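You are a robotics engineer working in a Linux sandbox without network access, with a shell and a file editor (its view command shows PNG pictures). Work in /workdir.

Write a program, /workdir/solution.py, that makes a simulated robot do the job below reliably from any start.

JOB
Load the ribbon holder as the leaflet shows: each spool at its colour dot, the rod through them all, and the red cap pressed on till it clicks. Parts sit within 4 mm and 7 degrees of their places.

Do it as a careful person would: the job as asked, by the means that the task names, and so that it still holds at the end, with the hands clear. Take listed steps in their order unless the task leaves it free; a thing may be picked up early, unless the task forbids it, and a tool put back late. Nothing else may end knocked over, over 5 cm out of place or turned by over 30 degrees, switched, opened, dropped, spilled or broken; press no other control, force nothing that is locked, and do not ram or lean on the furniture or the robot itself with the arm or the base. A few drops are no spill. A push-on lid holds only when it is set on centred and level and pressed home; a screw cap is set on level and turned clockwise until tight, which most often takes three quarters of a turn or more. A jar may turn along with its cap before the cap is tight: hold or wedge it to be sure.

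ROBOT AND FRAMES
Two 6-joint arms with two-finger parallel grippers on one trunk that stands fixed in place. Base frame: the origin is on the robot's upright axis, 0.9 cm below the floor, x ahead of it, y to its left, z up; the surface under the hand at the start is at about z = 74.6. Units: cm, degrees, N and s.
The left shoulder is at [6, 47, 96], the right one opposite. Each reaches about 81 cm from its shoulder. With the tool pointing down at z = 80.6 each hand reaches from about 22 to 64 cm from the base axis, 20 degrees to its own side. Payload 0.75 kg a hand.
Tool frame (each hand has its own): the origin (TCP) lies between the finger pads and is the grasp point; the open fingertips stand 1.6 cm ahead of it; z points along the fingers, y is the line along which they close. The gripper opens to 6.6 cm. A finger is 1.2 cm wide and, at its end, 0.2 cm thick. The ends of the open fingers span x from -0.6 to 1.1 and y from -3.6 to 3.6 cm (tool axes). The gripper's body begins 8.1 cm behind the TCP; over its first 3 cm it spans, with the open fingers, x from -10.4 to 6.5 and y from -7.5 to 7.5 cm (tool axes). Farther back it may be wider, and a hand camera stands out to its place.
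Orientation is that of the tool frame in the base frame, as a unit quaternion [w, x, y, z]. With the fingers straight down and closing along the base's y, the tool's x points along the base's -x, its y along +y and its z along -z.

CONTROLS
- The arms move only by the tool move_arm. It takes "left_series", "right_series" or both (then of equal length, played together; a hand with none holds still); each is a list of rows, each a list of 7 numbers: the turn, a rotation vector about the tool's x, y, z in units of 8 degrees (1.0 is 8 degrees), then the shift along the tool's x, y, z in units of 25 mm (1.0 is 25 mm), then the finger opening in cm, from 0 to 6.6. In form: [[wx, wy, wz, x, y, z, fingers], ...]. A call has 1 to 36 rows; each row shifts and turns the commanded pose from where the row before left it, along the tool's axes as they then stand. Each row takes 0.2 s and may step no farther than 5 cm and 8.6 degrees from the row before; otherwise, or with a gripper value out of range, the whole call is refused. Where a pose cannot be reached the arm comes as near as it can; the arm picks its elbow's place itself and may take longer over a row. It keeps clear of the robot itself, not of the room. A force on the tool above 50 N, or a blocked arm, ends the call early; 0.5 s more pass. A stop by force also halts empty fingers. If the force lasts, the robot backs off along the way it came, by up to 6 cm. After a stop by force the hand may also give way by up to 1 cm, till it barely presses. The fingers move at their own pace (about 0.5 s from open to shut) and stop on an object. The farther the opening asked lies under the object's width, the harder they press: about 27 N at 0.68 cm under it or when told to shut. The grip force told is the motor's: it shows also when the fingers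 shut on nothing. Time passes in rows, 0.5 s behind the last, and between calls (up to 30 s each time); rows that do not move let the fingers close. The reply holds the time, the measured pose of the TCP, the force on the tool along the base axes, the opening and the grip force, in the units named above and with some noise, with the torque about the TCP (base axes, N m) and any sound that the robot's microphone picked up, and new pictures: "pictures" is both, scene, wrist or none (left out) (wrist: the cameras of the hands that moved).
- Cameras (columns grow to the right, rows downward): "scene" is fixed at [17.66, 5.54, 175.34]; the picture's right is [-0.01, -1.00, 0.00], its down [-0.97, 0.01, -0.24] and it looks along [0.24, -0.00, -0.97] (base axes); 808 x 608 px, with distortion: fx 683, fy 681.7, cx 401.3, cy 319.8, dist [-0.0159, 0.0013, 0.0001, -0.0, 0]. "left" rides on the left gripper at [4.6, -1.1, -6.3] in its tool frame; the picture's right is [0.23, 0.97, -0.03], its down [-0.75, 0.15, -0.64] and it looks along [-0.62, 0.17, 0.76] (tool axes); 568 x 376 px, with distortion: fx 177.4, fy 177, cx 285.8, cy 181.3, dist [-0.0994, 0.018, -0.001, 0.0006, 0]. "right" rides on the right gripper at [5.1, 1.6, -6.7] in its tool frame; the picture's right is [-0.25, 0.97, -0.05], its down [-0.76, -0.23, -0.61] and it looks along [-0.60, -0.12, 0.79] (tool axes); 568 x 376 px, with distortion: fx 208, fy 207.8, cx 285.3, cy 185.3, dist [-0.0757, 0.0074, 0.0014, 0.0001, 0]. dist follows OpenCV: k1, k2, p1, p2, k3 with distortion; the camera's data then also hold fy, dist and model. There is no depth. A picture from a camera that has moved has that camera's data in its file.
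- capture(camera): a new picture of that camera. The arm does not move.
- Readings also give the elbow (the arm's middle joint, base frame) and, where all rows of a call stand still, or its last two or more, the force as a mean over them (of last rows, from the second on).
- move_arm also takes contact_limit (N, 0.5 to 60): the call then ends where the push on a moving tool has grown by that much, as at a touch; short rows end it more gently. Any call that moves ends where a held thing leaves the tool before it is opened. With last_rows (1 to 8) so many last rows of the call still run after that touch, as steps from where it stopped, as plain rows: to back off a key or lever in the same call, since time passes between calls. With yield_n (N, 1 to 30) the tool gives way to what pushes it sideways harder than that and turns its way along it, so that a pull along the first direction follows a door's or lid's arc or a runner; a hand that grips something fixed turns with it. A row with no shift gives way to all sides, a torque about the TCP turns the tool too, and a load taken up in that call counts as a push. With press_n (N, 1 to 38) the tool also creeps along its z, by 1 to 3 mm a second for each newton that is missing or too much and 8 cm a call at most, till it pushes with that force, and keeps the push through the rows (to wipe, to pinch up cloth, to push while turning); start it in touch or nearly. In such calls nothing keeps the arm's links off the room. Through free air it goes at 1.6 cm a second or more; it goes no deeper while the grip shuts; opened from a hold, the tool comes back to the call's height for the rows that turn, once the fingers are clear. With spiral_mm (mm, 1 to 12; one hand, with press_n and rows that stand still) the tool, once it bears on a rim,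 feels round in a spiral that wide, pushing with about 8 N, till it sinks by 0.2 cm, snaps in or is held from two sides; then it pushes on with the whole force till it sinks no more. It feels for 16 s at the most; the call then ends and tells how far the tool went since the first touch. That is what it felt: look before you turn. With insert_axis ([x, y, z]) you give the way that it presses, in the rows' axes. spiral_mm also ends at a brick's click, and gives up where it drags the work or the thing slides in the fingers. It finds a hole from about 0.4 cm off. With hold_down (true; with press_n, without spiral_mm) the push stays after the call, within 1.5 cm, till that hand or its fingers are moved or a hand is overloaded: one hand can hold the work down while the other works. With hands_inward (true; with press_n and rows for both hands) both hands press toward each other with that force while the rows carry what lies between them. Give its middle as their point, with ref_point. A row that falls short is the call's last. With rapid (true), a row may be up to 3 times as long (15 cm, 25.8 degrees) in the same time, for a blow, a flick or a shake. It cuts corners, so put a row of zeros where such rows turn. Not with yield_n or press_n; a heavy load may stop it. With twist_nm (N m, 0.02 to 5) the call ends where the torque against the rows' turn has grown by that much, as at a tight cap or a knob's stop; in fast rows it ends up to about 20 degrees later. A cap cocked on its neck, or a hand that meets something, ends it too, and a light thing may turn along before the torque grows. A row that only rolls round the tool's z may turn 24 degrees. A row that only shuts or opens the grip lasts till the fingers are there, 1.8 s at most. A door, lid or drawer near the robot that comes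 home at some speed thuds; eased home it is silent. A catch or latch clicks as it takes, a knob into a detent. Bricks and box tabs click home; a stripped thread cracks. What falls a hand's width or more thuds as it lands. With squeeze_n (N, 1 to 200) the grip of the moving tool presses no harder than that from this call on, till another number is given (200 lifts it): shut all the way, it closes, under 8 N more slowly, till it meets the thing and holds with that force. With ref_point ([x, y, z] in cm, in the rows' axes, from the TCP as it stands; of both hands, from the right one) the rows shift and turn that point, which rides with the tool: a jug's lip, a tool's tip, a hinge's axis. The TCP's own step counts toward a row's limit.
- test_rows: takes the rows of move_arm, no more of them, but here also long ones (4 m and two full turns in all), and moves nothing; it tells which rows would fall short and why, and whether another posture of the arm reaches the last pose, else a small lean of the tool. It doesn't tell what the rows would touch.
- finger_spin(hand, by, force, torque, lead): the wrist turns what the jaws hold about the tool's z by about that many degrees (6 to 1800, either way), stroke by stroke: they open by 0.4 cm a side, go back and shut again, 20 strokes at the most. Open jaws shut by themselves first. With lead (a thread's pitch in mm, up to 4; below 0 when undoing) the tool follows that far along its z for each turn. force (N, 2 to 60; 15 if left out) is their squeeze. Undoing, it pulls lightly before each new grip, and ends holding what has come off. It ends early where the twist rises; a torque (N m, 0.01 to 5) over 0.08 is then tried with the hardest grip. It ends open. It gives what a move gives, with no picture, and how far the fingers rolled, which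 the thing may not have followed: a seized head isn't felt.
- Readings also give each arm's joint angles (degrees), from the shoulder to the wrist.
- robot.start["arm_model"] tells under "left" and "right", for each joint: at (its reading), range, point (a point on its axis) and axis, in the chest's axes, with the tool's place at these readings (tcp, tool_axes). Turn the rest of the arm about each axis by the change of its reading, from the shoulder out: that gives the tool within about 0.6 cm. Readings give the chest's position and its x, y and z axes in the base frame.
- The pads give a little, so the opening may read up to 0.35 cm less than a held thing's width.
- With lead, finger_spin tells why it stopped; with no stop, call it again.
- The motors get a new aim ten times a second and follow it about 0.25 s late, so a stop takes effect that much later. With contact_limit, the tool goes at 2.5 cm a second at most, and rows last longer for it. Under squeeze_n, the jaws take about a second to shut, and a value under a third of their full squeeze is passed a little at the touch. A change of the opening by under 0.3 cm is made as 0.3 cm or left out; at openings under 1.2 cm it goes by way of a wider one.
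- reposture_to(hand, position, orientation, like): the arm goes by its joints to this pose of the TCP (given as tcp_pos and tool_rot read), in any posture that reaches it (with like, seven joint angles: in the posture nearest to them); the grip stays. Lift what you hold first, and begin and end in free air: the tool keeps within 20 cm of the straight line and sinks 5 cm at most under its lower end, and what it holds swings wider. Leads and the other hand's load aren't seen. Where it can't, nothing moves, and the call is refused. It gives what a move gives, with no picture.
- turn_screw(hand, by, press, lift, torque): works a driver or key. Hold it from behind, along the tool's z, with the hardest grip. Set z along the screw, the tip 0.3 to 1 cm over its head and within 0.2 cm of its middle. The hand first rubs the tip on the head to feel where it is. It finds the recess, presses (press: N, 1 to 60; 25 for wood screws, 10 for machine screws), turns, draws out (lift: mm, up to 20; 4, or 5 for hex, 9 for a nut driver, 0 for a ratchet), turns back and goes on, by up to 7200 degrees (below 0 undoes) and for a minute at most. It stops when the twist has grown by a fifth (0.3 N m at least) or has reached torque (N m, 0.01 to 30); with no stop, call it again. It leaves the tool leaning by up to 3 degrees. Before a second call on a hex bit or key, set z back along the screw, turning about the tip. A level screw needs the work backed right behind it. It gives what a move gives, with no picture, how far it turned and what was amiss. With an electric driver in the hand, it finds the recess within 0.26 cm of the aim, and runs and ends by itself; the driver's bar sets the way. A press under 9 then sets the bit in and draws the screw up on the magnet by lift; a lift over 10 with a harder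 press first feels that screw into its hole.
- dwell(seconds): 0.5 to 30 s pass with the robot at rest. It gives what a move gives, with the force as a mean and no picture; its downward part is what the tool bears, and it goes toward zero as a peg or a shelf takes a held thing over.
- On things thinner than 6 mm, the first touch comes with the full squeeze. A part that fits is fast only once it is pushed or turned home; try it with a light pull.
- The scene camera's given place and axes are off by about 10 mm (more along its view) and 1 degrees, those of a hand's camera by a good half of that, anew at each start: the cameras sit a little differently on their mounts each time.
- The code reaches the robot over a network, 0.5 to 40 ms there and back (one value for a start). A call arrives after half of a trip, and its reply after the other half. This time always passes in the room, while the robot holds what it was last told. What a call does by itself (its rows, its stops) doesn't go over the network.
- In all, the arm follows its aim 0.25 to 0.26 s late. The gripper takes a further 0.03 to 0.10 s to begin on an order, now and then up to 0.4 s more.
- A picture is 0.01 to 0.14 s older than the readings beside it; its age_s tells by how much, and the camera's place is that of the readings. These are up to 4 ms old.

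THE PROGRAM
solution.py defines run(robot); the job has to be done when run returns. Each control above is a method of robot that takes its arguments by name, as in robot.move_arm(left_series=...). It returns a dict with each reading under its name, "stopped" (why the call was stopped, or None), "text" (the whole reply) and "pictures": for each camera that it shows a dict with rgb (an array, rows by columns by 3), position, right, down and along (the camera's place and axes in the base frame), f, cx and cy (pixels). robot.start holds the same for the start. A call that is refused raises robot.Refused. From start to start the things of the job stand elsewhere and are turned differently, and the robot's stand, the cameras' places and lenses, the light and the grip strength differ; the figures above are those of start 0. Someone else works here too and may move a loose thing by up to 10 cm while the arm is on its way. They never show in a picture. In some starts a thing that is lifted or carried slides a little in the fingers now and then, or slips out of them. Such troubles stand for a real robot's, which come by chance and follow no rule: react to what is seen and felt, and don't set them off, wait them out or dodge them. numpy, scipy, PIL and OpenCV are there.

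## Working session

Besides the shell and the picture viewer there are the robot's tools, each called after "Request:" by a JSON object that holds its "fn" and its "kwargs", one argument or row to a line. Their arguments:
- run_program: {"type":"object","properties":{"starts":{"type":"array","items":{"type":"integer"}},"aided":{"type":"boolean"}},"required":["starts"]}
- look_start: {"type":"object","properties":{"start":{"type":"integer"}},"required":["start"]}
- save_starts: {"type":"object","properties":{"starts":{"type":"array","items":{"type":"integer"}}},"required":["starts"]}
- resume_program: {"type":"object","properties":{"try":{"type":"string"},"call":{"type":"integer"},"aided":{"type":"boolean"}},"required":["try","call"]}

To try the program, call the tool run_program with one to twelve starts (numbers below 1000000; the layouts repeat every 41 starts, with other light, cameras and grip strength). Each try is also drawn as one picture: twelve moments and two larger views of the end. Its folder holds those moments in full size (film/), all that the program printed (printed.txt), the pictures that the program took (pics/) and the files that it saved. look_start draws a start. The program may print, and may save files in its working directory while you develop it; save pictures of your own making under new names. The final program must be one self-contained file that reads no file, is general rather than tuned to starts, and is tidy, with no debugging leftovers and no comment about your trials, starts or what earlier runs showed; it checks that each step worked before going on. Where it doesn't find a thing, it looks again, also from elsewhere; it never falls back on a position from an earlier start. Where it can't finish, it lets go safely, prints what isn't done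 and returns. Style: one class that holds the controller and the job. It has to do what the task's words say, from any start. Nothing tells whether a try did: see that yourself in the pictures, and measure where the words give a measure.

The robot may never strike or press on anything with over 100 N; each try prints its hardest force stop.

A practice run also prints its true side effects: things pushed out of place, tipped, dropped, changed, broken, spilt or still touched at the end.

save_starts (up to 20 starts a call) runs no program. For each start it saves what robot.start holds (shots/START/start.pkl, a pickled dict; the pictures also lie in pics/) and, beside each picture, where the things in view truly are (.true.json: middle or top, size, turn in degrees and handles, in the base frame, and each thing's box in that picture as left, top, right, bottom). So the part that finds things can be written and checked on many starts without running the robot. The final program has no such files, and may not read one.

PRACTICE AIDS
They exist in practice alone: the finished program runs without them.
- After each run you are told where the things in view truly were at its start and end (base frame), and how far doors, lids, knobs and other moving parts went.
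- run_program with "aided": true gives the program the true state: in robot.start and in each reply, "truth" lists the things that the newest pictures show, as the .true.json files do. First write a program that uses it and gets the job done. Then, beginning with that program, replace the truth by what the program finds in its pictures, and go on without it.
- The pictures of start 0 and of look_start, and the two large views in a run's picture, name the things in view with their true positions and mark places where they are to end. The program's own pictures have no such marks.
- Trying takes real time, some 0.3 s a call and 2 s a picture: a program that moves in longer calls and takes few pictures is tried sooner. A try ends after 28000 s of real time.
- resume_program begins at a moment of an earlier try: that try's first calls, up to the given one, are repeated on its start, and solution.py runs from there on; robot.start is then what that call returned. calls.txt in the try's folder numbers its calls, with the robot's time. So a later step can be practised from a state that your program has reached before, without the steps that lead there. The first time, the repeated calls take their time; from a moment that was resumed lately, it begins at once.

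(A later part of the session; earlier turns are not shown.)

```bash
cd /workdir; ls runs/003_start22 runs/003_start22/pics | head -40; cut -c1-200 runs/003_start22/printed.txt | head -90; head -5 runs/003_start22/calls.txt | cut -c1-200
```

```text
runs/003_start22:
calls.txt
film
film.png
log.pkl
pics
printed.txt
solution.py

runs/003_start22/pics:
000_left.json
000_left.png
000_right.json
000_right.png
000_scene.json
000_scene.png
001_left.json
001_left.png
002_left.json
002_left.png
003_left.json
003_left.png
005_left.json
005_left.png
006_left.json
006_left.png
007_right.json
007_right.png
007_scene.json
007_scene.png
008_right.json
008_right.png
008_scene.json
008_scene.png
009_right.json
009_right.png
009_scene.json
009_scene.png
010_right.json
010_right.png
/workdir/runs/003_start22 ['Refused', 'start']
lpark left t 2.0 err [ 0.03 -0.13 -0.07] [ 0.11  0.   -0.11] F [6.2, -4.4, 1.0] None
time_s: 2.0
left_tcp_pos: [30.03, 29.87, 99.93]
left_tool_rot: [0.0, 0.001, 1.0, 0.001]
left_wrist_force: [6.2, -4.4, 1.0]
left_mean force: [5.07, -4.87, 2.24]
left_wrist_torque: [0.13, 0.01, 0.1]
left_gripper_width: 6.61
left_gripper_force: 0.1
left_joint angles: [35.5, -10.7, 0.0, 113.6, 0.0, 77.2, 35.3]
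left_elbow: [6.2, 46.79, 126.6]
right_tcp_pos: [33.4, -10.88, 97.82]
right_tool_rot: [-0.009, -0.003, 1.0, -0.009]
right_wrist_force: [-0.6, -0.8, 0.0]
right_mean force: [-0.78, -0.87, -0.64]
right_wrist_torque: [0.02, -0.05, -0.01]
right_gripper_width: 6.61
right_gripper_force: 0.2
right_joint angles: [52.7, 20.6, 0.0, 77.5, 0.2, 83.4, 52.3]
right_elbow: [15.81, -34.2, 122.02]
left joints allow a turn about the tool's z of: [210.0, -140.0]
chest position: [0.0, 0.02, 96.0]
chest axes: [[1.0, 0.0, 0.0], [0.0, 1.0, 0.0], [0.0, 0.0, 1.0]]
dict_keys(['stopped', 'text', 'time_s', 'left_tcp_pos', 'left_tool_rot', 'left_wrist_force', 'left_mean force', 'left_wrist_torque', 'left_gripper_width', 'left_gripper_force', 'left_joint angles', 'l
fing left t 3.7 err [ 0.09 -0.13 -0.16] [ 0.   -0.23 -0.11] F [6.6, -5.4, 2.0] None
fing left t 5.4 err [ 0.04 -0.15 -0.13] [-0.11 -0.23 -0.23] F [5.9, -6.2, 1.7] None
fing left t 7.2 err [ 0.07 -0.11 -0.13] [-0.23 -0.11 -0.23] F [4.3, -4.2, 0.8] None
fing left t 9.1 err [ 0.04 -0.13 -0.08] [-0.34 -0.34 -0.23] F [6.3, -4.4, 1.5] None
view right t 11.1 err [-0.37 -0.17  0.12] [-0.15  0.47  0.45] F [-7.8, -10.6, -0.4] None
view right t 12.6 err [-0.01  0.3   0.73] [ 0.64 -0.33  0.52] F [1.9, 2.5, 1.9] None
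view right t 14.2 err [ 0.2   0.02 -0.76] [-0.81  0.29 -0.06] F [6.4, 10.3, -5.2] None
view right t 16.5 err [-0.68 -0.06 -0.96] [-0.62  1.05  0.19] F [-2.6, -1.5, -4.4] None
view right t 18.9 err [-0.26  0.14  0.09] [0.23 0.32 0.03] F [-10.0, -8.4, 0.6] None
view right t 20.4 err [-0.21  2.99  2.16] [ 2.46 -2.42  2.46] F [4.8, 8.8, 13.1] None
view right t 22.2 err [-0.15 -0.21  0.15] [0.28 0.08 0.03] F [-8.1, -5.6, 2.3] None
view right t 24.8 err [ 0.15 -0.49 -1.36] [13.7  -3.58  6.32] F [5.7, 5.7, -1.1] None
view right t 26.9 err [ 0.04  0.54 -2.67] [12.8  -2.57  6.5 ] F [7.2, 6.0, -3.8] None
view right t 29.9 err [ 1.49  1.07 -2.4 ] [13.86 -4.09  5.76] F [1.9, 0.6, 3.4] None
view right t 32.2 err [ 0.79  0.7  -2.  ] [13.17 -3.87  6.29] F [-6.4, -7.6, 2.4] None
view right t 34.6 err [ 2.02 -0.9  -1.61] [12.29 -4.13  5.28] F [-4.3, -14.8, 4.4] None
base right t 38.3 err [ 0.48  0.4  -2.78] [13.63 -3.    5.84] F [-8.9, -3.6, 2.9] None
small0_1 right t 39.1 err [ 0.41  0.44 -2.77] [13.81 -3.02  5.92] F [-8.2, -3.3, 2.1] None
small0_2 right t 39.8 err [ 0.5   0.49 -2.66] [13.84 -3.24  6.12] F [-9.6, -2.8, 2.5] None
small0_3 right t 40.5 err [ 0.56  0.49 -2.7 ] [13.84 -3.28  6.28] F [-9.6, -4.1, 2.1] None
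small0_4 right t 41.3 err [ 0.55  0.45 -2.65] [13.84 -3.28  6.28] F [-9.0, -4.6, 2.1] None
small0_5 right t 42.0 err [ 0.44  0.49 -2.64] [13.84 -3.28  6.28] F [-9.3, -4.2, 2.3] None
small0_4 right t 42.7 err [ 0.64  0.45 -2.69] [13.84 -3.28  6.28] F [-6.8, -1.9, 2.8] None
small0_3 right t 43.5 err [ 0.83  0.43 -2.68] [13.84 -3.28  6.28] F [0.8, 0.5, 0.0] None
small0_2 right t 44.2 err [ 0.97  0.42 -2.74] [13.92 -3.39  5.74] F [5.6, 1.7, 0.9] None
small0_1 right t 44.9 err [ 1.05  0.38 -2.86] [13.74 -3.25  5.86] F [6.3, 2.6, -0.5] None
small0_0 right t 45.6 err [ 1.01  0.24 -3.1 ] [13.74 -3.01  5.59] F [7.8, 3.2, -1.5] None
small1_1 right t 46.4 err [ 1.01  0.14 -3.11] [13.81 -3.09  5.57] F [7.0, 2.1, -1.2] None
small1_2 right t 47.1 err [ 0.89  0.14 -3.11] [13.74 -3.05  5.75] F [0.9, 0.1, -1.3] None
small1_3 right t 47.9 err [ 0.79  0.12 -3.11] [13.71 -2.92  5.86] F [-1.6, -1.2, -1.2] None
small1_4 right t 48.6 err [ 0.69  0.14 -3.11] [13.74 -2.94  5.94] F [0.0, 0.0, -2.1] None
small1_5 right t 49.4 err [ 0.67  0.02 -3.12] [13.63 -2.84  5.88] F [-2.1, -2.0, -2.1] None
small1_4 right t 50.1 err [ 0.65  0.17 -3.13] [13.56 -2.76  5.91] F [-3.4, -2.2, -1.0] None
small1_3 right t 50.9 err [ 0.65  0.32 -3.13] [13.56 -2.76  5.91] F [1.6, 0.4, -2.1] None
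small1_2 right t 51.6 err [ 0.65  0.47 -3.13] [13.56 -2.76  5.91] F [3.0, 2.7, -2.2] None
small1_1 right t 52.3 err [ 0.73  0.51 -3.11] [13.66 -3.02  5.92] F [3.5, 1.7, -1.2] None
small1_0 right t 53.1 err [ 0.78  0.51 -3.12] [13.63 -3.04  6.  ] F [6.9, 3.5, -1.9] None
small2_1 right t 53.8 err [ 0.76  0.49 -3.28] [13.66 -2.9   6.12] F [5.2, 3.4, -3.2] None
small2_2 right t 54.5 err [ 0.74  0.48 -3.44] [13.71 -2.84  6.22] F [6.4, 3.6, -3.9] None
small2_3 right t 55.3 err [ 0.72  0.35 -3.6 ] [13.56 -2.69  6.26] F [8.4, 5.8, -5.7] None
small2_4 right t 56.0 err [ 0.74  0.37 -3.62] [13.56 -2.89  6.38] F [8.3, 4.8, -5.9] None
small2_5 right t 56.7 err [ 0.71  0.36 -3.56] [13.59 -2.91  6.46] F [8.4, 4.7, -5.3] None
small2_4 right t 57.5 err [ 0.7   0.35 -3.42] [13.59 -2.91  6.46] F [8.1, 4.5, -5.0] None
small2_3 right t 58.2 err [ 0.72  0.35 -3.27] [13.71 -2.88  6.37] F [7.5, 4.5, -2.7] None
small2_2 right t 58.9 err [ 0.72  0.36 -3.12] [13.71 -2.88  6.37] F [2.1, 1.4, -1.5] None
small2_1 right t 59.7 err [ 0.76  0.38 -2.95] [13.66 -2.95  6.28] F [1.7, 0.5, 0.5] None
small2_0 right t 60.4 err [ 0.87  0.38 -2.78] [13.84 -3.24  6.12] F [2.3, 1.0, 0.7] None
[ 0.88  0.38 -2.78]
rpark right t 66.7 err [ 2.21 -3.82 -8.17] [13.9  -3.56  6.32] F [7.4, 1.9, -1.1] None
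view left t 70.2 err [0.09 0.21 0.16] [ 0.35 -0.1  -0.08] F [-10.6, 16.7, -0.3] None
view left t 72.6 err [-0.22  0.02 -1.18] [1.06 0.52 0.18] F [9.9, -14.1, -3.8] None
view left t 74.9 err [-0.07 -0.02  0.04] [0.62 0.03 0.16] F [-11.2, 11.2, 1.0] None
view left t 76.5 err [-0.02  0.17 -0.97] [ 0.59  0.75 -0.03] F [10.2, -8.4, -5.2] None
view left t 78.2 err [ 0.12  0.25 -0.12] [ 0.64 -0.29 -0.33] F [-9.8, 10.1, 2.4] None
view left t 81.2 err [-0.06 -0.45 -0.31] [-0.03  0.33  0.02] F [6.2, -4.8, -3.6] None
view left t 85.0 err [0.11 0.16 0.12] [ 0.11 -0.34  0.  ] F [-2.5, 3.4, 0.9] None
view left t 88.7 err [0.23 0.4  0.01] [ 0.5  -0.37  0.58] F [-5.7, 8.7, 2.6] None
dict_keys(['stopped', 'text', 'taken', 'truth', 'pictures']) taken
{'stopped': None, 'text': 'left hand would fall short: row 1 (row 1: joint 2 at its end (1 is at the shoulder); short by 37.3 cm and 0.0 degrees; no clear posture reaches the last pose from here)', 'l
1 2.0 s move_arm
2 3.7 s move_arm
3 5.4 s move_arm
4 7.2 s move_arm
5 9.1 s move_arm
```

View /workdir/runs/003_start22/film.png

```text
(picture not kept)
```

```bash
cd /workdir; cat > tmp/mp.py <<'E'
import sys,cv2,numpy as np,glob
# usage: mp.py dir cols scale names...
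d=sys.argv[1];cols=int(sys.argv[2]);k=float(sys.argv[3]);ims=[]
for n in sys.argv[4:]:
    im=cv2.imread(f'{d}/{n}.png'); im=cv2.resize(im,(int(568*k),int(376*k)),interpolation=cv2.INTER_CUBIC if k>1 else cv2.INTER_AREA)
    cv2.putText(im,n,(5,15),0,.5,(0,255,255),1);ims.append(im)
while len(ims)%cols: ims.append(ims[0]*0)
cv2.imwrite('tmp/v.png',np.vstack([np.hstack(ims[i:i+cols]) for i in range(0,len(ims),cols)]))
E
ls runs/003_start22/pics/*left.png | xargs -n1 basename | tr '\n' ' '; python3 tmp/mp.py runs/003_start22/pics 3 1 003_left 005_left 008_right 009_right 010_right 011_right 014_right 015_right 016_right 054_left 057_left 058_left
```

```text
000_left.png 001_left.png 002_left.png 003_left.png 005_left.png 006_left.png 057_left.png 058_left.png 059_left.png 060_left.png 061_left.png 062_left.png 063_left.png 064_left.png 065_left.png [ WARN:0@0.076] global loadsave.cpp:275 findDecoder imread_('runs/003_start22/pics/054_left.png'): can't open/read file: check file path/integrity
Traceback (most recent call last):
  File "/workdir/tmp/mp.py", line 5, in <module>
    im=cv2.imread(f'{d}/{n}.png'); im=cv2.resize(im,(int(568*k),int(376*k)),interpolation=cv2.INTER_CUBIC if k>1 else cv2.INTER_AREA)
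                                      ~~~~~~~~~~^^^^^^^^^^^^^^^^^^^^^^^^^^^^^^^^^^^^^^^^^^^^^^^^^^^^^^^^^^^^^^^^^^^^^^^^^^^^^^^^^^^^^
cv2.error: OpenCV(4.12.0) /io/opencv/modules/imgproc/src/resize.cpp:4208: error: (-215:Assertion failed) !ssize.empty() in function 'resize'
```

View /workdir/tmp/v.png

```text
The path /workdir/tmp/v.png does not exist. Please provide a valid path.
```

```bash
cd /workdir; ls runs/003_start22/pics/*right.png | xargs -n1 basename | tr '\n' ' '; python3 tmp/mp.py runs/003_start22/pics 3 1 003_left 005_left 008_right 009_right 010_right 011_right 058_left 059_left 060_left 061_left 062_left 063_left
```

```text
000_right.png 007_right.png 008_right.png 009_right.png 010_right.png 011_right.png 012_right.png 013_right.png 014_right.png 015_right.png 016_right.png 017_right.png 018_right.png 056_right.png 
```

View /workdir/tmp/v.png

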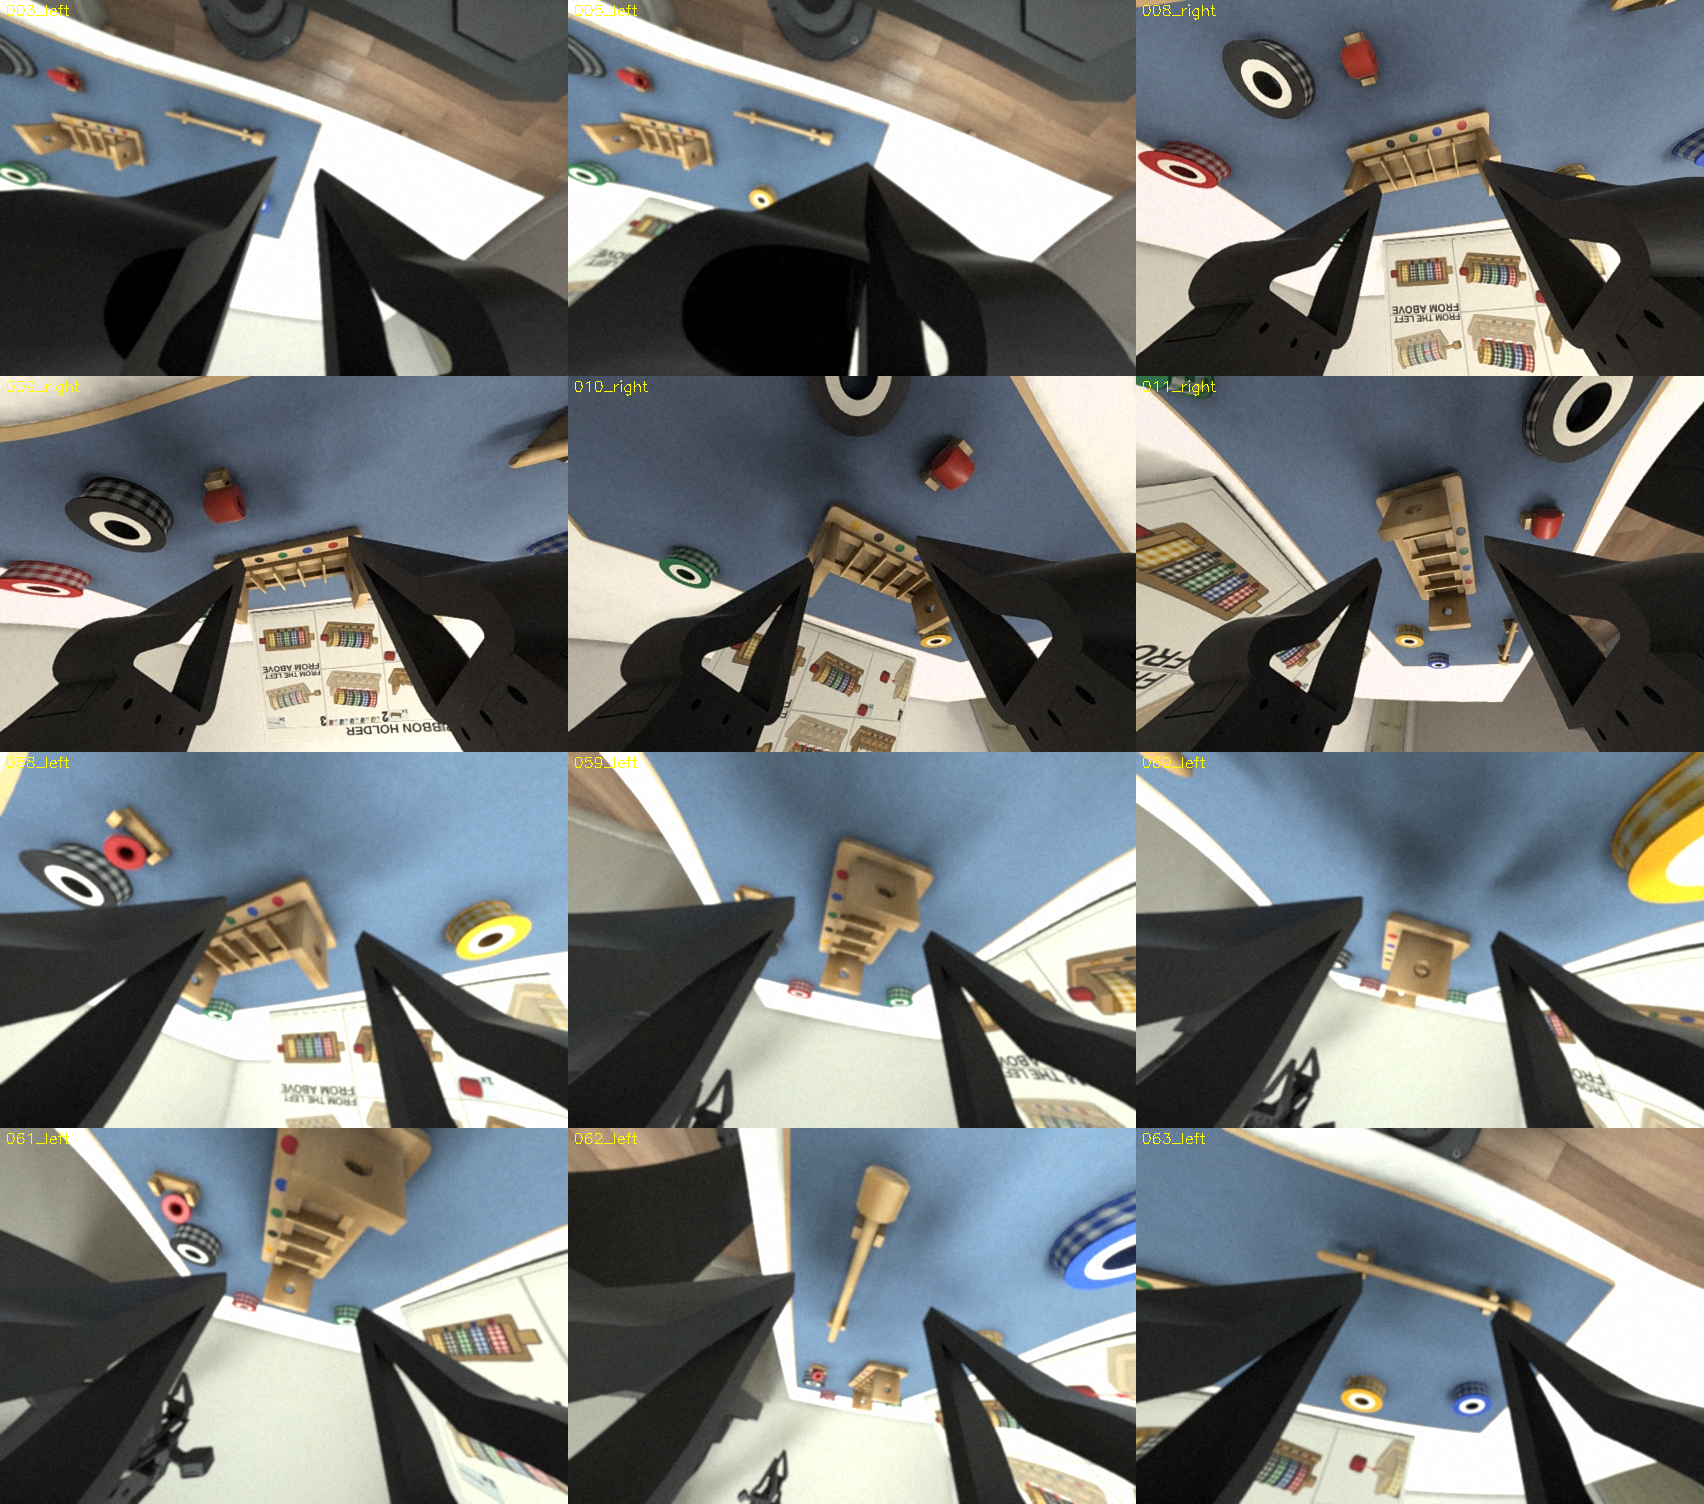

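```bash
cd /workdir; mkdir -p dev; cat > dev/kin.py <<'E'
import numpy as np
from scipy.spatial.transform import Rotation
SIDE={'left':1.0,'right':-1.0}
UPPER,FORE,HAND,CRANK=30.585,30.0,19.98,11.23
def rot(axis,deg):
    c,s=np.cos(np.radians(deg)),np.sin(np.radians(deg))
    if axis=='x': return np.array([[1,0,0],[0,c,-s],[0,s,c]])
    if axis=='y': return np.array([[c,0,s],[0,1,0],[-s,0,c]])
    return np.array([[c,-s,0],[s,c,0],[0,0,1]])
FL=np.array([[0,0,1.],[0,1,0],[-1,0,0]])
def fk(h,q):
    s=SIDE[h]
    R=rot('z',-s*q[0]); p=np.array([6,47*s+0.02,96.])
    p=p+R@rot('y',q[1]+CRANK)@[0,0,UPPER]
    R=R@rot('y',q[1]+q[2]-90); p=p+R[:,0]*FORE
    R=R@rot('x',-s*q[3])@rot('y',q[4])@rot('x',-s*q[5])
    return p+R[:,0]*HAND,R@FL
def ik(h,p,R,flip=False):
    s=SIDE[h]
    w=p-HAND*R[:,2]-np.array([6,47*s+0.02,96.])
    d=np.linalg.norm(w)
    if d>UPPER+FORE: return None
    az=np.degrees(np.arctan2(w[1],w[0]))
    inner=np.degrees(np.arccos((UPPER**2+FORE**2-d*d)/(2*UPPER*FORE)))
    up=np.degrees(np.arccos(w[2]/d)-np.arccos((UPPER**2+d*d-FORE**2)/(2*UPPER*d)))
    q1=up-CRANK; q2=180-inner+CRANK
    M=(rot('z',az)@rot('y',q1+q2-90)).T@R@FL.T
    f=-1 if flip else 1
    b=f*np.degrees(np.arccos(np.clip(M[0,0],-1,1)))
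    a=np.degrees(np.arctan2(f*M[1,0],-f*M[2,0])); c=np.degrees(np.arctan2(f*M[0,1],f*M[0,2]))
    return np.array([-s*az,q1,q2,-s*a,b,-s*c])
def pose(d,h):
    q=d[h+'_tool_rot']; return np.array(d[h+'_tcp_pos']),Rotation.from_quat(list(q[1:])+[q[0]]).as_matrix()
def joints(d,h): return np.array(d[h+'_joint angles'])[[0,1,3,4,5,6]]
DOWN=np.diag([-1.,1,-1])
def tool(head,lean,roll=0): return rot('z',head)@rot('x',roll)@rot('y',-lean)@DOWN
E
cat > tmp/t.py <<'E'
import sys;sys.path.insert(0,'dev')
from kin import *
import pickle
np.set_printoptions(precision=2,suppress=True,linewidth=200)
L=pickle.load(open('runs/003_start22/log.pkl','rb'))
for tag,d in L[5:18:2]+L[-8::2]:
    for h in SIDE:
        p,R=pose(d,h);q=joints(d,h)
        print(h,q,ik(h,p,R)-q,d['chest position'],d['chest axes'][0])
for s in range(0,40,8):
    d=pickle.load(open(f'shots/{s}/start.pkl','rb'));m=d['arm_model']['left'];P=np.array(m['point'])
    print(P[1],d['chest position'],np.linalg.norm(P[3]-P[1]),np.linalg.norm(P[5]-P[3]),np.linalg.norm(m['tcp']-P[5]),fk('left',np.array(m['at'])[[0,1,3,4,5,6]])[0]-m['tcp'])
E
python3 tmp/t.py
```

```text
left [ 35.3 -11.  113.9   0.2  76.7  35.1] [ 0.15 -0.01 -0.01 -0.12 -0.06  0.1 ] [0.0, 0.02, 96.0] [1.0, 0.0, 0.0]
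right [52.7 20.6 77.5  0.2 83.4 52.4] [ 0.02 -0.02 -0.03 -0.01  0.   -0.05] [0.0, 0.02, 96.0] [1.0, 0.0, 0.0]
left [ 35.3 -11.  113.9   0.2  76.7  35.1] [ 0.13 -0.02 -0.   -0.12 -0.06  0.08] [0.0, 0.02, 96.0] [1.0, 0.0, 0.0]
right [51.4 42.7 69.2 -8.6 61.3 54.5] [-0.05 -0.02  0.11 -0.06 -0.07  0.12] [0.0, 0.02, 96.0] [1.0, 0.0, 0.0]
left [ 35.3 -11.  113.9   0.2  76.7  35.1] [ 0.13 -0.02 -0.   -0.12 -0.06  0.08] [0.0, 0.02, 96.0] [1.0, 0.0, 0.0]
right [43.4 36.3 86.9  0.7 48.  -2.2] [-0.07 -0.04  0.16  0.09 -0.13 -0.11] [0.0, 0.02, 96.0] [1.0, 0.0, 0.0]
left [ 35.3 -11.1 113.9   0.2  76.7  35.1] [ 0.13  0.08 -0.   -0.12 -0.06  0.08] [-0.02, 0.04, 96.0] [1.0, 0.0, 0.0003]
right [ 28.1  35.9  94.4  44.6  41.7 -97.2] [-0.08 -0.13  0.24  0.2  -0.13 -0.16] [-0.02, 0.04, 96.0] [1.0, 0.0, 0.0003]
left [ 35.3 -11.1 113.9   0.1  76.7  35.1] [ 0.12  0.07  0.01 -0.02 -0.06  0.07] [0.0, 0.02, 96.0] [1.0, 0.0, 0.0]
right [ 44.8  66.5  17.1   0.4 103.2 -22.1] [ 0.01 -0.37  0.68  0.04 -0.29  0.11] [0.0, 0.02, 96.0] [1.0, 0.0, 0.0]
left [ 35.3 -11.1 113.9   0.1  76.7  35.1] [ 0.13  0.08 -0.   -0.02 -0.06  0.08] [0.0, 0.02, 96.0] [1.0, 0.0, 0.0]
right [ 41.9  35.5 103.8  36.9  27.5 -85.4] [ 0.01 -0.05  0.07  0.08 -0.13 -0.09] [0.0, 0.02, 96.0] [1.0, 0.0, 0.0]
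left [ 35.3 -11.1 113.9   0.1  76.7  35.1] [ 0.12  0.07  0.01 -0.02 -0.06  0.07] [0.01, 0.01, 96.0] [1.0, 0.0, -0.0001]
right [48.9 41.7 88.   8.8 38.8 37.3] [ 0.02 -0.02  0.08 -0.06  0.    0.04] [0.01, 0.01, 96.0] [1.0, 0.0, -0.0001]
left [56.  60.4 30.4 -8.6 84.  56.5] [ 0.01 -0.09  0.16  0.   -0.21 -0.07] [0.0, 0.02, 96.0] [1.0, 0.0, 0.0]
right [ 18.2  -9.7 130.5  15.7  53.1   3.1] [-0.02  0.04  0.02 -0.01  0.05  0.05] [0.0, 0.02, 96.0] [1.0, 0.0, 0.0]
left [ 45.   55.5  49.5  15.4  61.8 -50.7] [ 0.06  0.06 -0.05 -0.01  0.07  0.21] [0.0, 0.02, 96.0] [1.0, 0.0, 0.0]
right [ 18.2  -9.7 130.5  15.7  53.1   3.1] [-0.02  0.04  0.02 -0.01  0.05  0.05] [0.0, 0.02, 96.0] [1.0, 0.0, 0.0]
left [ 43.2  53.8  58.   39.7  46.3 -69.8] [ 0.04  0.12 -0.16 -0.04  0.04  0.15] [0.0, 0.02, 96.0] [1.0, 0.0, 0.0]
right [ 18.2  -9.7 130.5  15.7  53.1   3.1] [-0.02  0.04  0.02 -0.01  0.05  0.05] [0.0, 0.02, 96.0] [1.0, 0.0, 0.0]
left [ 46.4  27.2 100.8  -0.4  51.9  46.6] [ 0.03 -0.02  0.01 -0.02 -0.04  0.09] [0.0, 0.02, 96.0] [1.0, 0.0, 0.0]
right [ 18.2  -9.7 130.5  15.7  53.1   3.1] [-0.02  0.04  0.02 -0.01  0.05  0.05] [0.0, 0.02, 96.0] [1.0, 0.0, 0.0]
[ 6. 47.  0.] [0.01, 0.02, 95.99] 30.580819151880153 30.004436338648322 19.974719021803537 [-0.01  0.02 96.  ]
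[ 6. 47.  0.] [-0.0, 0.01, 96.0] 30.58490150384663 30.002929856932305 19.9746464299121 [-0.01  0.02 95.99]
[ 6. 47.  0.] [-0.02, 0.01, 95.99] 30.58719666788704 29.991168700135706 19.974979349175808 [-0.    0.02 95.99]
[ 6. 47.  0.] [-0.01, -0.01, 96.0] 30.58744186753773 30.00210159305511 19.97493178962071 [-0.    0.02 95.99]
[ 6. 47.  0.] [0.01, 0.0, 96.01] 30.588373608284567 29.997201536143333 19.97433603402126 [-0.    0.02 96.  ]
```

```bash
cd /workdir; cat > dev/ex.py <<'E'
import numpy as np,pickle
from kin import *
np.set_printoptions(precision=2,suppress=True,linewidth=200)
LO=np.array([-170,-100,8,-170,-102,-172.]);HI=np.array([170,68,170,170,123,172.])
class X:
    def __init__(s,r):
        s.r=r; s.last=r.start; s.log=[('start',None,None,r.start)]
        s.cmd={h:pose(s.last,h) for h in SIDE}; s.g={'left':6.6,'right':6.6}
    def ok(s,h,p,R):
        q=ik(h,np.array(p,float),R); return q is not None and (q>LO).all() and (q<HI).all()
    def go(s,h,p,R,g=None,pic=None,tag='',still=0,**kw):
        p=np.array(p,float)
        if not s.ok(h,p,R): print('unreach',tag,p); return
        if g is not None: s.g[h]=g
        p0,R0=s.cmd[h]; q0=ik(h,p0,R0);q1=ik(h,p,R)
        n=int(max(1,np.ceil(np.linalg.norm(p-p0)/3)))
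        while True:
            P=[(p0,R0)]+[fk(h,q0+(q1-q0)*k/n) for k in range(1,n)]+[(p,R)]
            rows=[list(np.degrees(Rotation.from_matrix(a[1].T@b[1]).as_rotvec())/8)+list(a[1].T@(b[0]-a[0])/2.5)+[s.g[h]] for a,b in zip(P,P[1:])]
            A=np.array(rows)
            if np.linalg.norm(A[:,:3],axis=1).max()<1 and np.linalg.norm(A[:,3:6],axis=1).max()<1.6: break
            n+=1
        rows+=[[0]*6+[s.g[h]]]*still
        for i in range(0,len(rows),36):
            k=dict(kw); k[h+'_series']=[[float(x) for x in r] for r in rows[i:i+36]]
            if pic and i+36>=len(rows): k['pictures']=pic
            s.last=s.r.move_arm(**k)
        s.cmd[h]=(p,R); s.log.append((tag,h,q1,s.last))
        extra=[k for k in s.last if k not in s.r.start and 'mean' not in k and 'allow' not in k]
        if extra or s.last['stopped']: print(tag,s.last['stopped'],{k:s.last[k] for k in extra})
    def save(s): pickle.dump(s.log,open('log.pkl','wb'))
E
cat > solution.py <<'E'
import sys; sys.path.insert(0,'/workdir/dev')
from ex import *
def run(robot):
    x=X(robot)
    T={t['name']:t for t in robot.start['truth']}
    H=np.array(T['ribbon holder']['centre'])
    for h in SIDE: x.go(h,[33,32*SIDE[h],103.],tool(0,0),pic='both',tag='park')
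    for h,s in SIDE.items():
        for d,hd,ln in [((4,0,14),0,25),((5,0,8),0,20),((3,0,6),0,30),((3,-3,6),-45,25),((0,-3,6),-90,20),((0,2,6),-90,25),((0,5,5.5),-90,45),((0,-2,10),-90,25),((0,6,12),0,0),((0,6,9),90,-30),((0,3,6),90,-45)]:
            x.go(h,H+np.array(d)*[1,s,1],tool(hd*s,ln),pic='wrist',tag='view',still=1)
        q=ik(h,H+[0,5*s,8],tool(90*s,-45))
        x.go(h,*fk(h,q),tag='base')
        for j in range(6):
            for k in (1,2,3,4,3,2,1,0,-1,-2,-3,-2,-1,0):
                x.go(h,*fk(h,q+np.eye(6)[j]*0.4*k),tag='small%d'%j,pic='wrist' if k in(4,-3) else None)
        x.go(h,H+[0,8*s,16],tool(90*s,-30))
        x.go(h,[33,32*s,103.],tool(0,0),pic='both',tag='park')
    x.save()
E
```

```text
(no output)
```

Request:
{"fn": "run_program", "kwargs": {
  "starts": [22,13,27],
  "aided": true
}}

```text
start 22: the program ran to its end; ended at 172 s after 191 calls; force stops 0; side effects: none; picture: runs/004_start22/film.png
truly, at the start (base frame, cm): ribbon holder middle [46.4, -6.0, 75.4], turned -87.0 degrees; red ribbon spool middle [40.8, -32.6, 73.4], turned -168.0 degrees; blue ribbon spool middle [51.6, 27.1, 73.4], turned 57.0 degrees; green ribbon spool middle [59.7, -24.9, 73.4], turned -58.0 degrees; black ribbon spool middle [35.7, -16.0, 73.4], turned -171.0 degrees; yellow ribbon spool middle [54.8, 12.9, 73.4], turned 137.0 degrees; ribbon rod middle [36.9, 16.8, 74.5], turned -1.0 degrees; rod end cap middle [36.0, -8.4, 74.0], turned -1.0 degrees; blue project board middle [47.0, -0.3, 73.1], turned -91.0 degrees
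truly, at the end (base frame, cm): ribbon holder middle [45.8, -5.8, 75.4], turned -83.0 degrees; red ribbon spool middle [40.8, -32.6, 73.4], turned -168.0 degrees; blue ribbon spool middle [51.6, 27.1, 73.4], turned 57.0 degrees; green ribbon spool middle [59.7, -24.9, 73.4], turned -58.0 degrees; black ribbon spool middle [35.7, -16.0, 73.4], turned -171.0 degrees; yellow ribbon spool middle [54.8, 12.9, 73.4], turned 137.0 degrees; ribbon rod middle [36.9, 16.8, 74.5], turned -1.0 degrees; rod end cap middle [36.0, -8.4, 74.0], turned -1.0 degrees
unreach view [50.4 -6.  89.4]
unreach view [51.4 -6.  83.4]
unreach view [49.4 -6.  81.4]
unreach view [49.4 -9.  81.4]
unreach view [46.4 -9.  81.4]
unreach view [46.4 -8.  85.4]
unreach view [46.4  0.  87.4]

start 13: the program ran to its end; ended at 177 s after 192 calls; force stops 0; side effects: none; picture: runs/004_start13/film.png
truly, at the start (base frame, cm): ribbon holder middle [46.8, -1.4, 83.4], turned -84.0 degrees; red ribbon spool middle [41.8, -26.3, 81.5], turned 17.0 degrees; black ribbon spool middle [52.1, 26.4, 81.5], turned 141.0 degrees; green ribbon spool middle [55.7, 7.4, 81.5], turned 151.0 degrees; yellow ribbon spool middle [51.4, -30.9, 81.5], turned 74.0 degrees; blue ribbon spool middle [58.1, -8.5, 81.5], turned 30.0 degrees; ribbon rod middle [34.6, 16.7, 82.5], turned -179.0 degrees; rod end cap middle [34.7, -7.9, 82.1], turned 1.0 degrees; blue project board middle [45.0, 0.4, 81.2], turned -89.0 degrees; leaflet middle [72.1, 2.6, 93.2], turned -87.0 degrees
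truly, at the end (base frame, cm): ribbon holder middle [46.8, -1.4, 83.4], turned -84.0 degrees; red ribbon spool middle [41.8, -26.3, 81.5], turned 17.0 degrees; black ribbon spool middle [52.1, 26.4, 81.5], turned 141.0 degrees; green ribbon spool middle [55.7, 7.4, 81.5], turned 151.0 degrees; yellow ribbon spool middle [51.4, -30.9, 81.5], turned 74.0 degrees; blue ribbon spool middle [58.1, -8.5, 81.5], turned 30.0 degrees; ribbon rod middle [34.6, 16.7, 82.5], turned -179.0 degrees; rod end cap middle [34.7, -7.9, 82.1], turned 1.0 degrees; blue project board middle [45.0, 0.4, 81.2], turned -89.0 degrees
unreach view [50.8 -1.4 97.4]
unreach view [51.8 -1.4 91.4]
unreach view [46.8 -4.4 89.4]
unreach view [46.8  4.6 95.4]
unreach view [50.8 -1.4 97.4]
unreach view [51.8 -1.4 91.4]

start 27: the program ran to its end; ended at 179 s after 196 calls; force stops 0; side effects: none; picture: runs/004_start27/film.png
truly, at the start (base frame, cm): ribbon holder middle [45.7, 1.8, 78.9], turned -91.0 degrees; red ribbon spool middle [35.6, -23.0, 77.1], turned 27.0 degrees; blue ribbon spool middle [30.7, -18.5, 77.1], turned 16.0 degrees; yellow ribbon spool middle [45.3, -15.6, 77.1], turned 55.0 degrees; black ribbon spool middle [54.5, 22.9, 77.1], turned 90.0 degrees; green ribbon spool middle [50.4, 40.5, 77.1], turned -62.0 degrees; ribbon rod middle [36.1, 25.4, 78.1], turned -5.0 degrees; rod end cap middle [33.3, 0.3, 77.6], turned -5.0 degrees; blue project board middle [44.3, 7.5, 76.8], turned -95.0 degrees
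truly, at the end (base frame, cm): ribbon holder middle [45.7, 1.7, 78.9], turned -92.0 degrees; red ribbon spool middle [35.6, -23.0, 77.1], turned 27.0 degrees; blue ribbon spool middle [30.7, -18.5, 77.1], turned 16.0 degrees; yellow ribbon spool middle [45.3, -15.6, 77.1], turned 55.0 degrees; black ribbon spool middle [54.5, 22.9, 77.1], turned 90.0 degrees; green ribbon spool middle [50.4, 40.5, 77.1], turned -62.0 degrees; ribbon rod middle [36.1, 25.4, 78.1], turned -5.0 degrees; rod end cap middle [33.3, 0.3, 77.6], turned -5.0 degrees; blue project board middle [44.3, 7.5, 76.8], turned -95.0 degrees
unreach view [49.7  1.8 92.9]
unreach view [50.7  1.8 86.9]
```

```bash
cd /workdir; cat > tmp/t.py <<'E'
import sys;sys.path.insert(0,'dev')
from kin import *
import pickle
np.set_printoptions(precision=2,suppress=True,linewidth=200)
for st in (22,13,27):
  L=pickle.load(open(f'runs/004_start{st}/log.pkl','rb'))
  for hh in SIDE:
    print(st,hh,[q for t,h,q,d in L if t=='base' and h==hh])
    for j in range(6):
        E=np.array([q-ik(h,*pose(d,h)) for t,h,q,d in L if t=='small%d'%j and h==hh])
        print(' ',j,E[:,j])
E
python3 tmp/t.py; ls runs/004_start13/pics/*t.png | xargs -n1 basename | tr '\n' ' '
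```

```text
22 left [array([39.99, 47.97, 70.14, 52.91, 42.78, 95.73])]
  0 [ 0.31  0.13  0.31  0.18 -0.19 -0.22 -0.23 -0.18 -0.4  -0.34 -0.28  0.11  0.34  0.16]
  1 [-0.79 -0.38  0.02  0.28 -0.08 -0.5  -0.93 -1.23 -1.4  -1.43 -1.21 -0.82 -0.45 -0.04]
  2 [ 0.05  0.39  0.36  0.18 -0.18 -0.44 -0.53 -0.31 -0.48  0.    0.02  0.4   0.42 -0.05]
  3 [0.2  0.48 0.83 0.21 0.42 0.02 0.08 0.06 0.04 0.17 0.29 0.43 0.76 0.21]
  4 [ 0.28  0.24 -0.43 -0.04 -0.24 -0.33  0.31 -0.29 -0.21 -0.26 -0.36  0.2   0.3   0.25]
  5 [-0.06  0.33  0.73  0.07 -0.33 -0.73 -0.78  0.2  -0.2   0.11  0.04  0.29  0.07  0.4 ]
22 right [array([28.41, 36.67, 92.56, 61.7 , 44.94, 74.68])]
  0 [ 0.1   0.01  0.12  0.19 -0.27 -0.4  -0.28 -0.29 -0.37 -0.17 -0.37  0.04 -0.04  0.04]
  1 [-0.62 -0.18  0.26  0.37 -0.14 -0.51 -0.95 -1.32 -1.51 -1.21 -1.39 -0.93 -0.54 -0.08]
  2 [ 0.64  0.4   0.46  0.46  0.13  0.05 -0.09 -0.14 -0.06 -0.21 -0.22  0.08  0.54  0.85]
  3 [ 0.25 -0.05 -0.14  0.03 -0.37 -0.41 -0.55 -0.84 -1.12 -0.52 -0.95 -0.55 -0.19 -0.51]
  4 [-0.3   0.08 -0.4   0.12 -0.43 -0.27 -0.69 -0.5  -0.43 -0.49 -0.55 -0.17 -0.15 -0.15]
  5 [ 0.68  0.72  0.83  0.76  0.36 -0.06  0.43 -0.12 -0.21  0.   -0.6   0.1   0.33  0.6 ]
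13 left [array([35.68, 35.92, 76.15, 48.94, 49.62, 98.8 ])]
  0 [ 0.16  0.44  0.16  0.35 -0.1  -0.39 -0.4  -0.49 -0.33 -0.35 -0.35  0.08  0.28  0.28]
  1 [-1.06 -0.62 -0.19 -0.01 -0.45 -0.89 -1.32 -1.53 -1.42 -1.68 -1.44 -1.08 -0.64 -0.23]
  2 [ 0.28  0.38  0.64  0.43  0.04  0.05 -0.28 -0.25 -0.22 -0.31 -0.14  0.26  0.44  0.51]
  3 [-0.26 -0.01 -0.04 -0.14 -0.64 -0.51 -0.85 -0.68 -0.3  -0.47 -0.9  -0.49 -0.58 -0.45]
  4 [-0.46  0.08 -0.37  0.17 -0.55 -0.82 -0.74 -0.56 -0.64 -0.68 -0.41 -0.05  0.11 -0.15]
  5 [ 0.1   0.37  0.5   0.07 -0.33 -0.41 -0.56 -0.96  0.16 -0.1  -0.49 -0.09 -0.05  0.39]
13 right [array([32.96, 32.94, 81.49, 50.76, 50.01, 94.32])]
  0 [ 0.17  0.37  0.35  0.4   0.05 -0.3  -0.27 -0.28 -0.25 -0.23 -0.28  0.15  0.36  0.31]
  1 [-0.71 -0.36  0.04  0.25 -0.18 -0.49 -0.93 -1.3  -1.55 -1.41 -1.35 -0.94 -0.5  -0.11]
  2 [ 0.68  0.66  0.67  0.13  0.14  0.01  0.12 -0.06 -0.02 -0.2  -0.28  0.29  0.81  0.69]
  3 [ 0.05  0.39  0.64  0.24 -0.11 -0.26  0.15 -0.37 -0.2  -0.14 -0.15  0.27 -0.06  0.35]
  4 [ 0.08  0.1  -0.04 -0.15 -0.4   0.27 -0.13 -0.56  0.   -0.62 -0.11 -0.07 -0.09 -0.23]
  5 [-0.31 -0.01  0.39  0.19 -0.25 -0.34 -0.75 -1.13 -1.48 -0.95 -1.15 -0.75 -0.3   0.1 ]
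27 left [array([33.31, 35.2 , 87.14, 56.6 , 45.06, 85.93])]
  0 [ 0.22  0.25  0.43  0.33 -0.05 -0.44 -0.41 -0.44 -0.31 -0.27 -0.24  0.18  0.41  0.4 ]
  1 [-0.97 -0.48 -0.16 -0.05 -0.54 -0.99 -1.35 -1.52 -1.62 -1.55 -1.58 -1.18 -0.73 -0.38]
  2 [ 0.9   0.72  0.91  0.91  0.45  0.01 -0.37 -0.01 -0.23 -0.11 -0.13  0.27  0.54  0.86]
  3 [ 0.13  0.27  0.83  0.23 -0.25  0.14 -0.18 -0.7   0.2  -0.26 -0.43  0.17  0.42  0.13]
  4 [-0.22  0.09 -0.23 -0.47 -0.01 -0.43 -0.92 -0.88 -0.57 -0.49 -0.06 -0.26  0.15 -0.16]
  5 [ 0.05  0.24 -0.54 -0.13 -0.51 -0.66 -0.64 -0.94 -1.17 -1.58 -0.56 -0.25 -0.36  0.12]
27 right [array([36.76, 38.65, 80.65, 54.13, 44.35, 91.89])]
  0 [ 0.28  0.24  0.21  0.26 -0.13 -0.25 -0.18 -0.15 -0.22 -0.22 -0.2   0.2   0.25  0.2 ]
  1 [-0.87 -0.43 -0.07  0.15 -0.24 -0.63 -1.03 -1.31 -1.42 -1.35 -1.5  -1.11 -0.67 -0.31]
  2 [ 0.51  0.81  0.45  0.8   0.35  0.28  0.01 -0.13 -0.16 -0.35 -0.31 -0.05  0.41  0.69]
  3 [ 0.41  0.3   0.45  0.36 -0.02 -0.18  0.18  0.12 -0.55 -0.56 -0.73 -0.02  0.19  0.37]
  4 [-0.1  -0.06 -0.17 -0.32 -0.73 -0.32 -0.67 -0.27 -0.85 -0.55 -0.29  0.11 -0.21 -0.31]
  5 [-0.03  0.37 -0.26 -0.34 -0.74 -0.15 -0.29 -0.69 -0.89 -0.49 -0.02 -0.15 -0.1   0.16]
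000_left.png 000_right.png 001_left.png 002_right.png 003_left.png 004_left.png 006_left.png 007_left.png 008_left.png 010_left.png 012_left.png 017_left.png 025_left.png 033_left.png 041_left.png 049_left.png 057_left.png 065_left.png 073_left.png 081_left.png 089_left.png 097_left.png 105_left.png 111_left.png 112_right.png 113_right.png 115_right.png 116_right.png 117_right.png 118_right.png 120_right.png 121_right.png 123_right.png 128_right.png 136_right.png 144_right.png 152_right.png 159_right.png 167_right.png 175_right.png 182_right.png 190_right.png 198_right.png 205_right.png 213_right.png 218_right.png 
```

```bash
cd /workdir; ls runs/004_start22/pics/*right.png | xargs -n1 basename | tr '\n' ' '; cd runs; python3 - <<'E'
import glob,os
a=sorted(glob.glob('004_start22/pics/*right.png'))[2:13]
b=sorted(glob.glob('004_start13/pics/*right.png'))[2:11]
c=sorted(glob.glob('004_start27/pics/*left.png'))[2:11]
n=[a[2],a[3],a[4],a[6],a[-1],b[0],b[2],b[-1],c[0],c[2],c[4],c[-1]]
os.chdir('..');os.system('python3 tmp/mp.py runs 3 1 '+' '.join(x[:-4] for x in n))
E
```

```text
000_right.png 002_right.png 108_right.png 109_right.png 110_right.png 112_right.png 113_right.png 114_right.png 116_right.png 117_right.png 118_right.png 120_right.png 121_right.png 127_right.png 135_right.png 143_right.png 150_right.png 158_right.png 166_right.png 174_right.png 181_right.png 189_right.png 197_right.png 204_right.png 212_right.png 217_right.png 
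```

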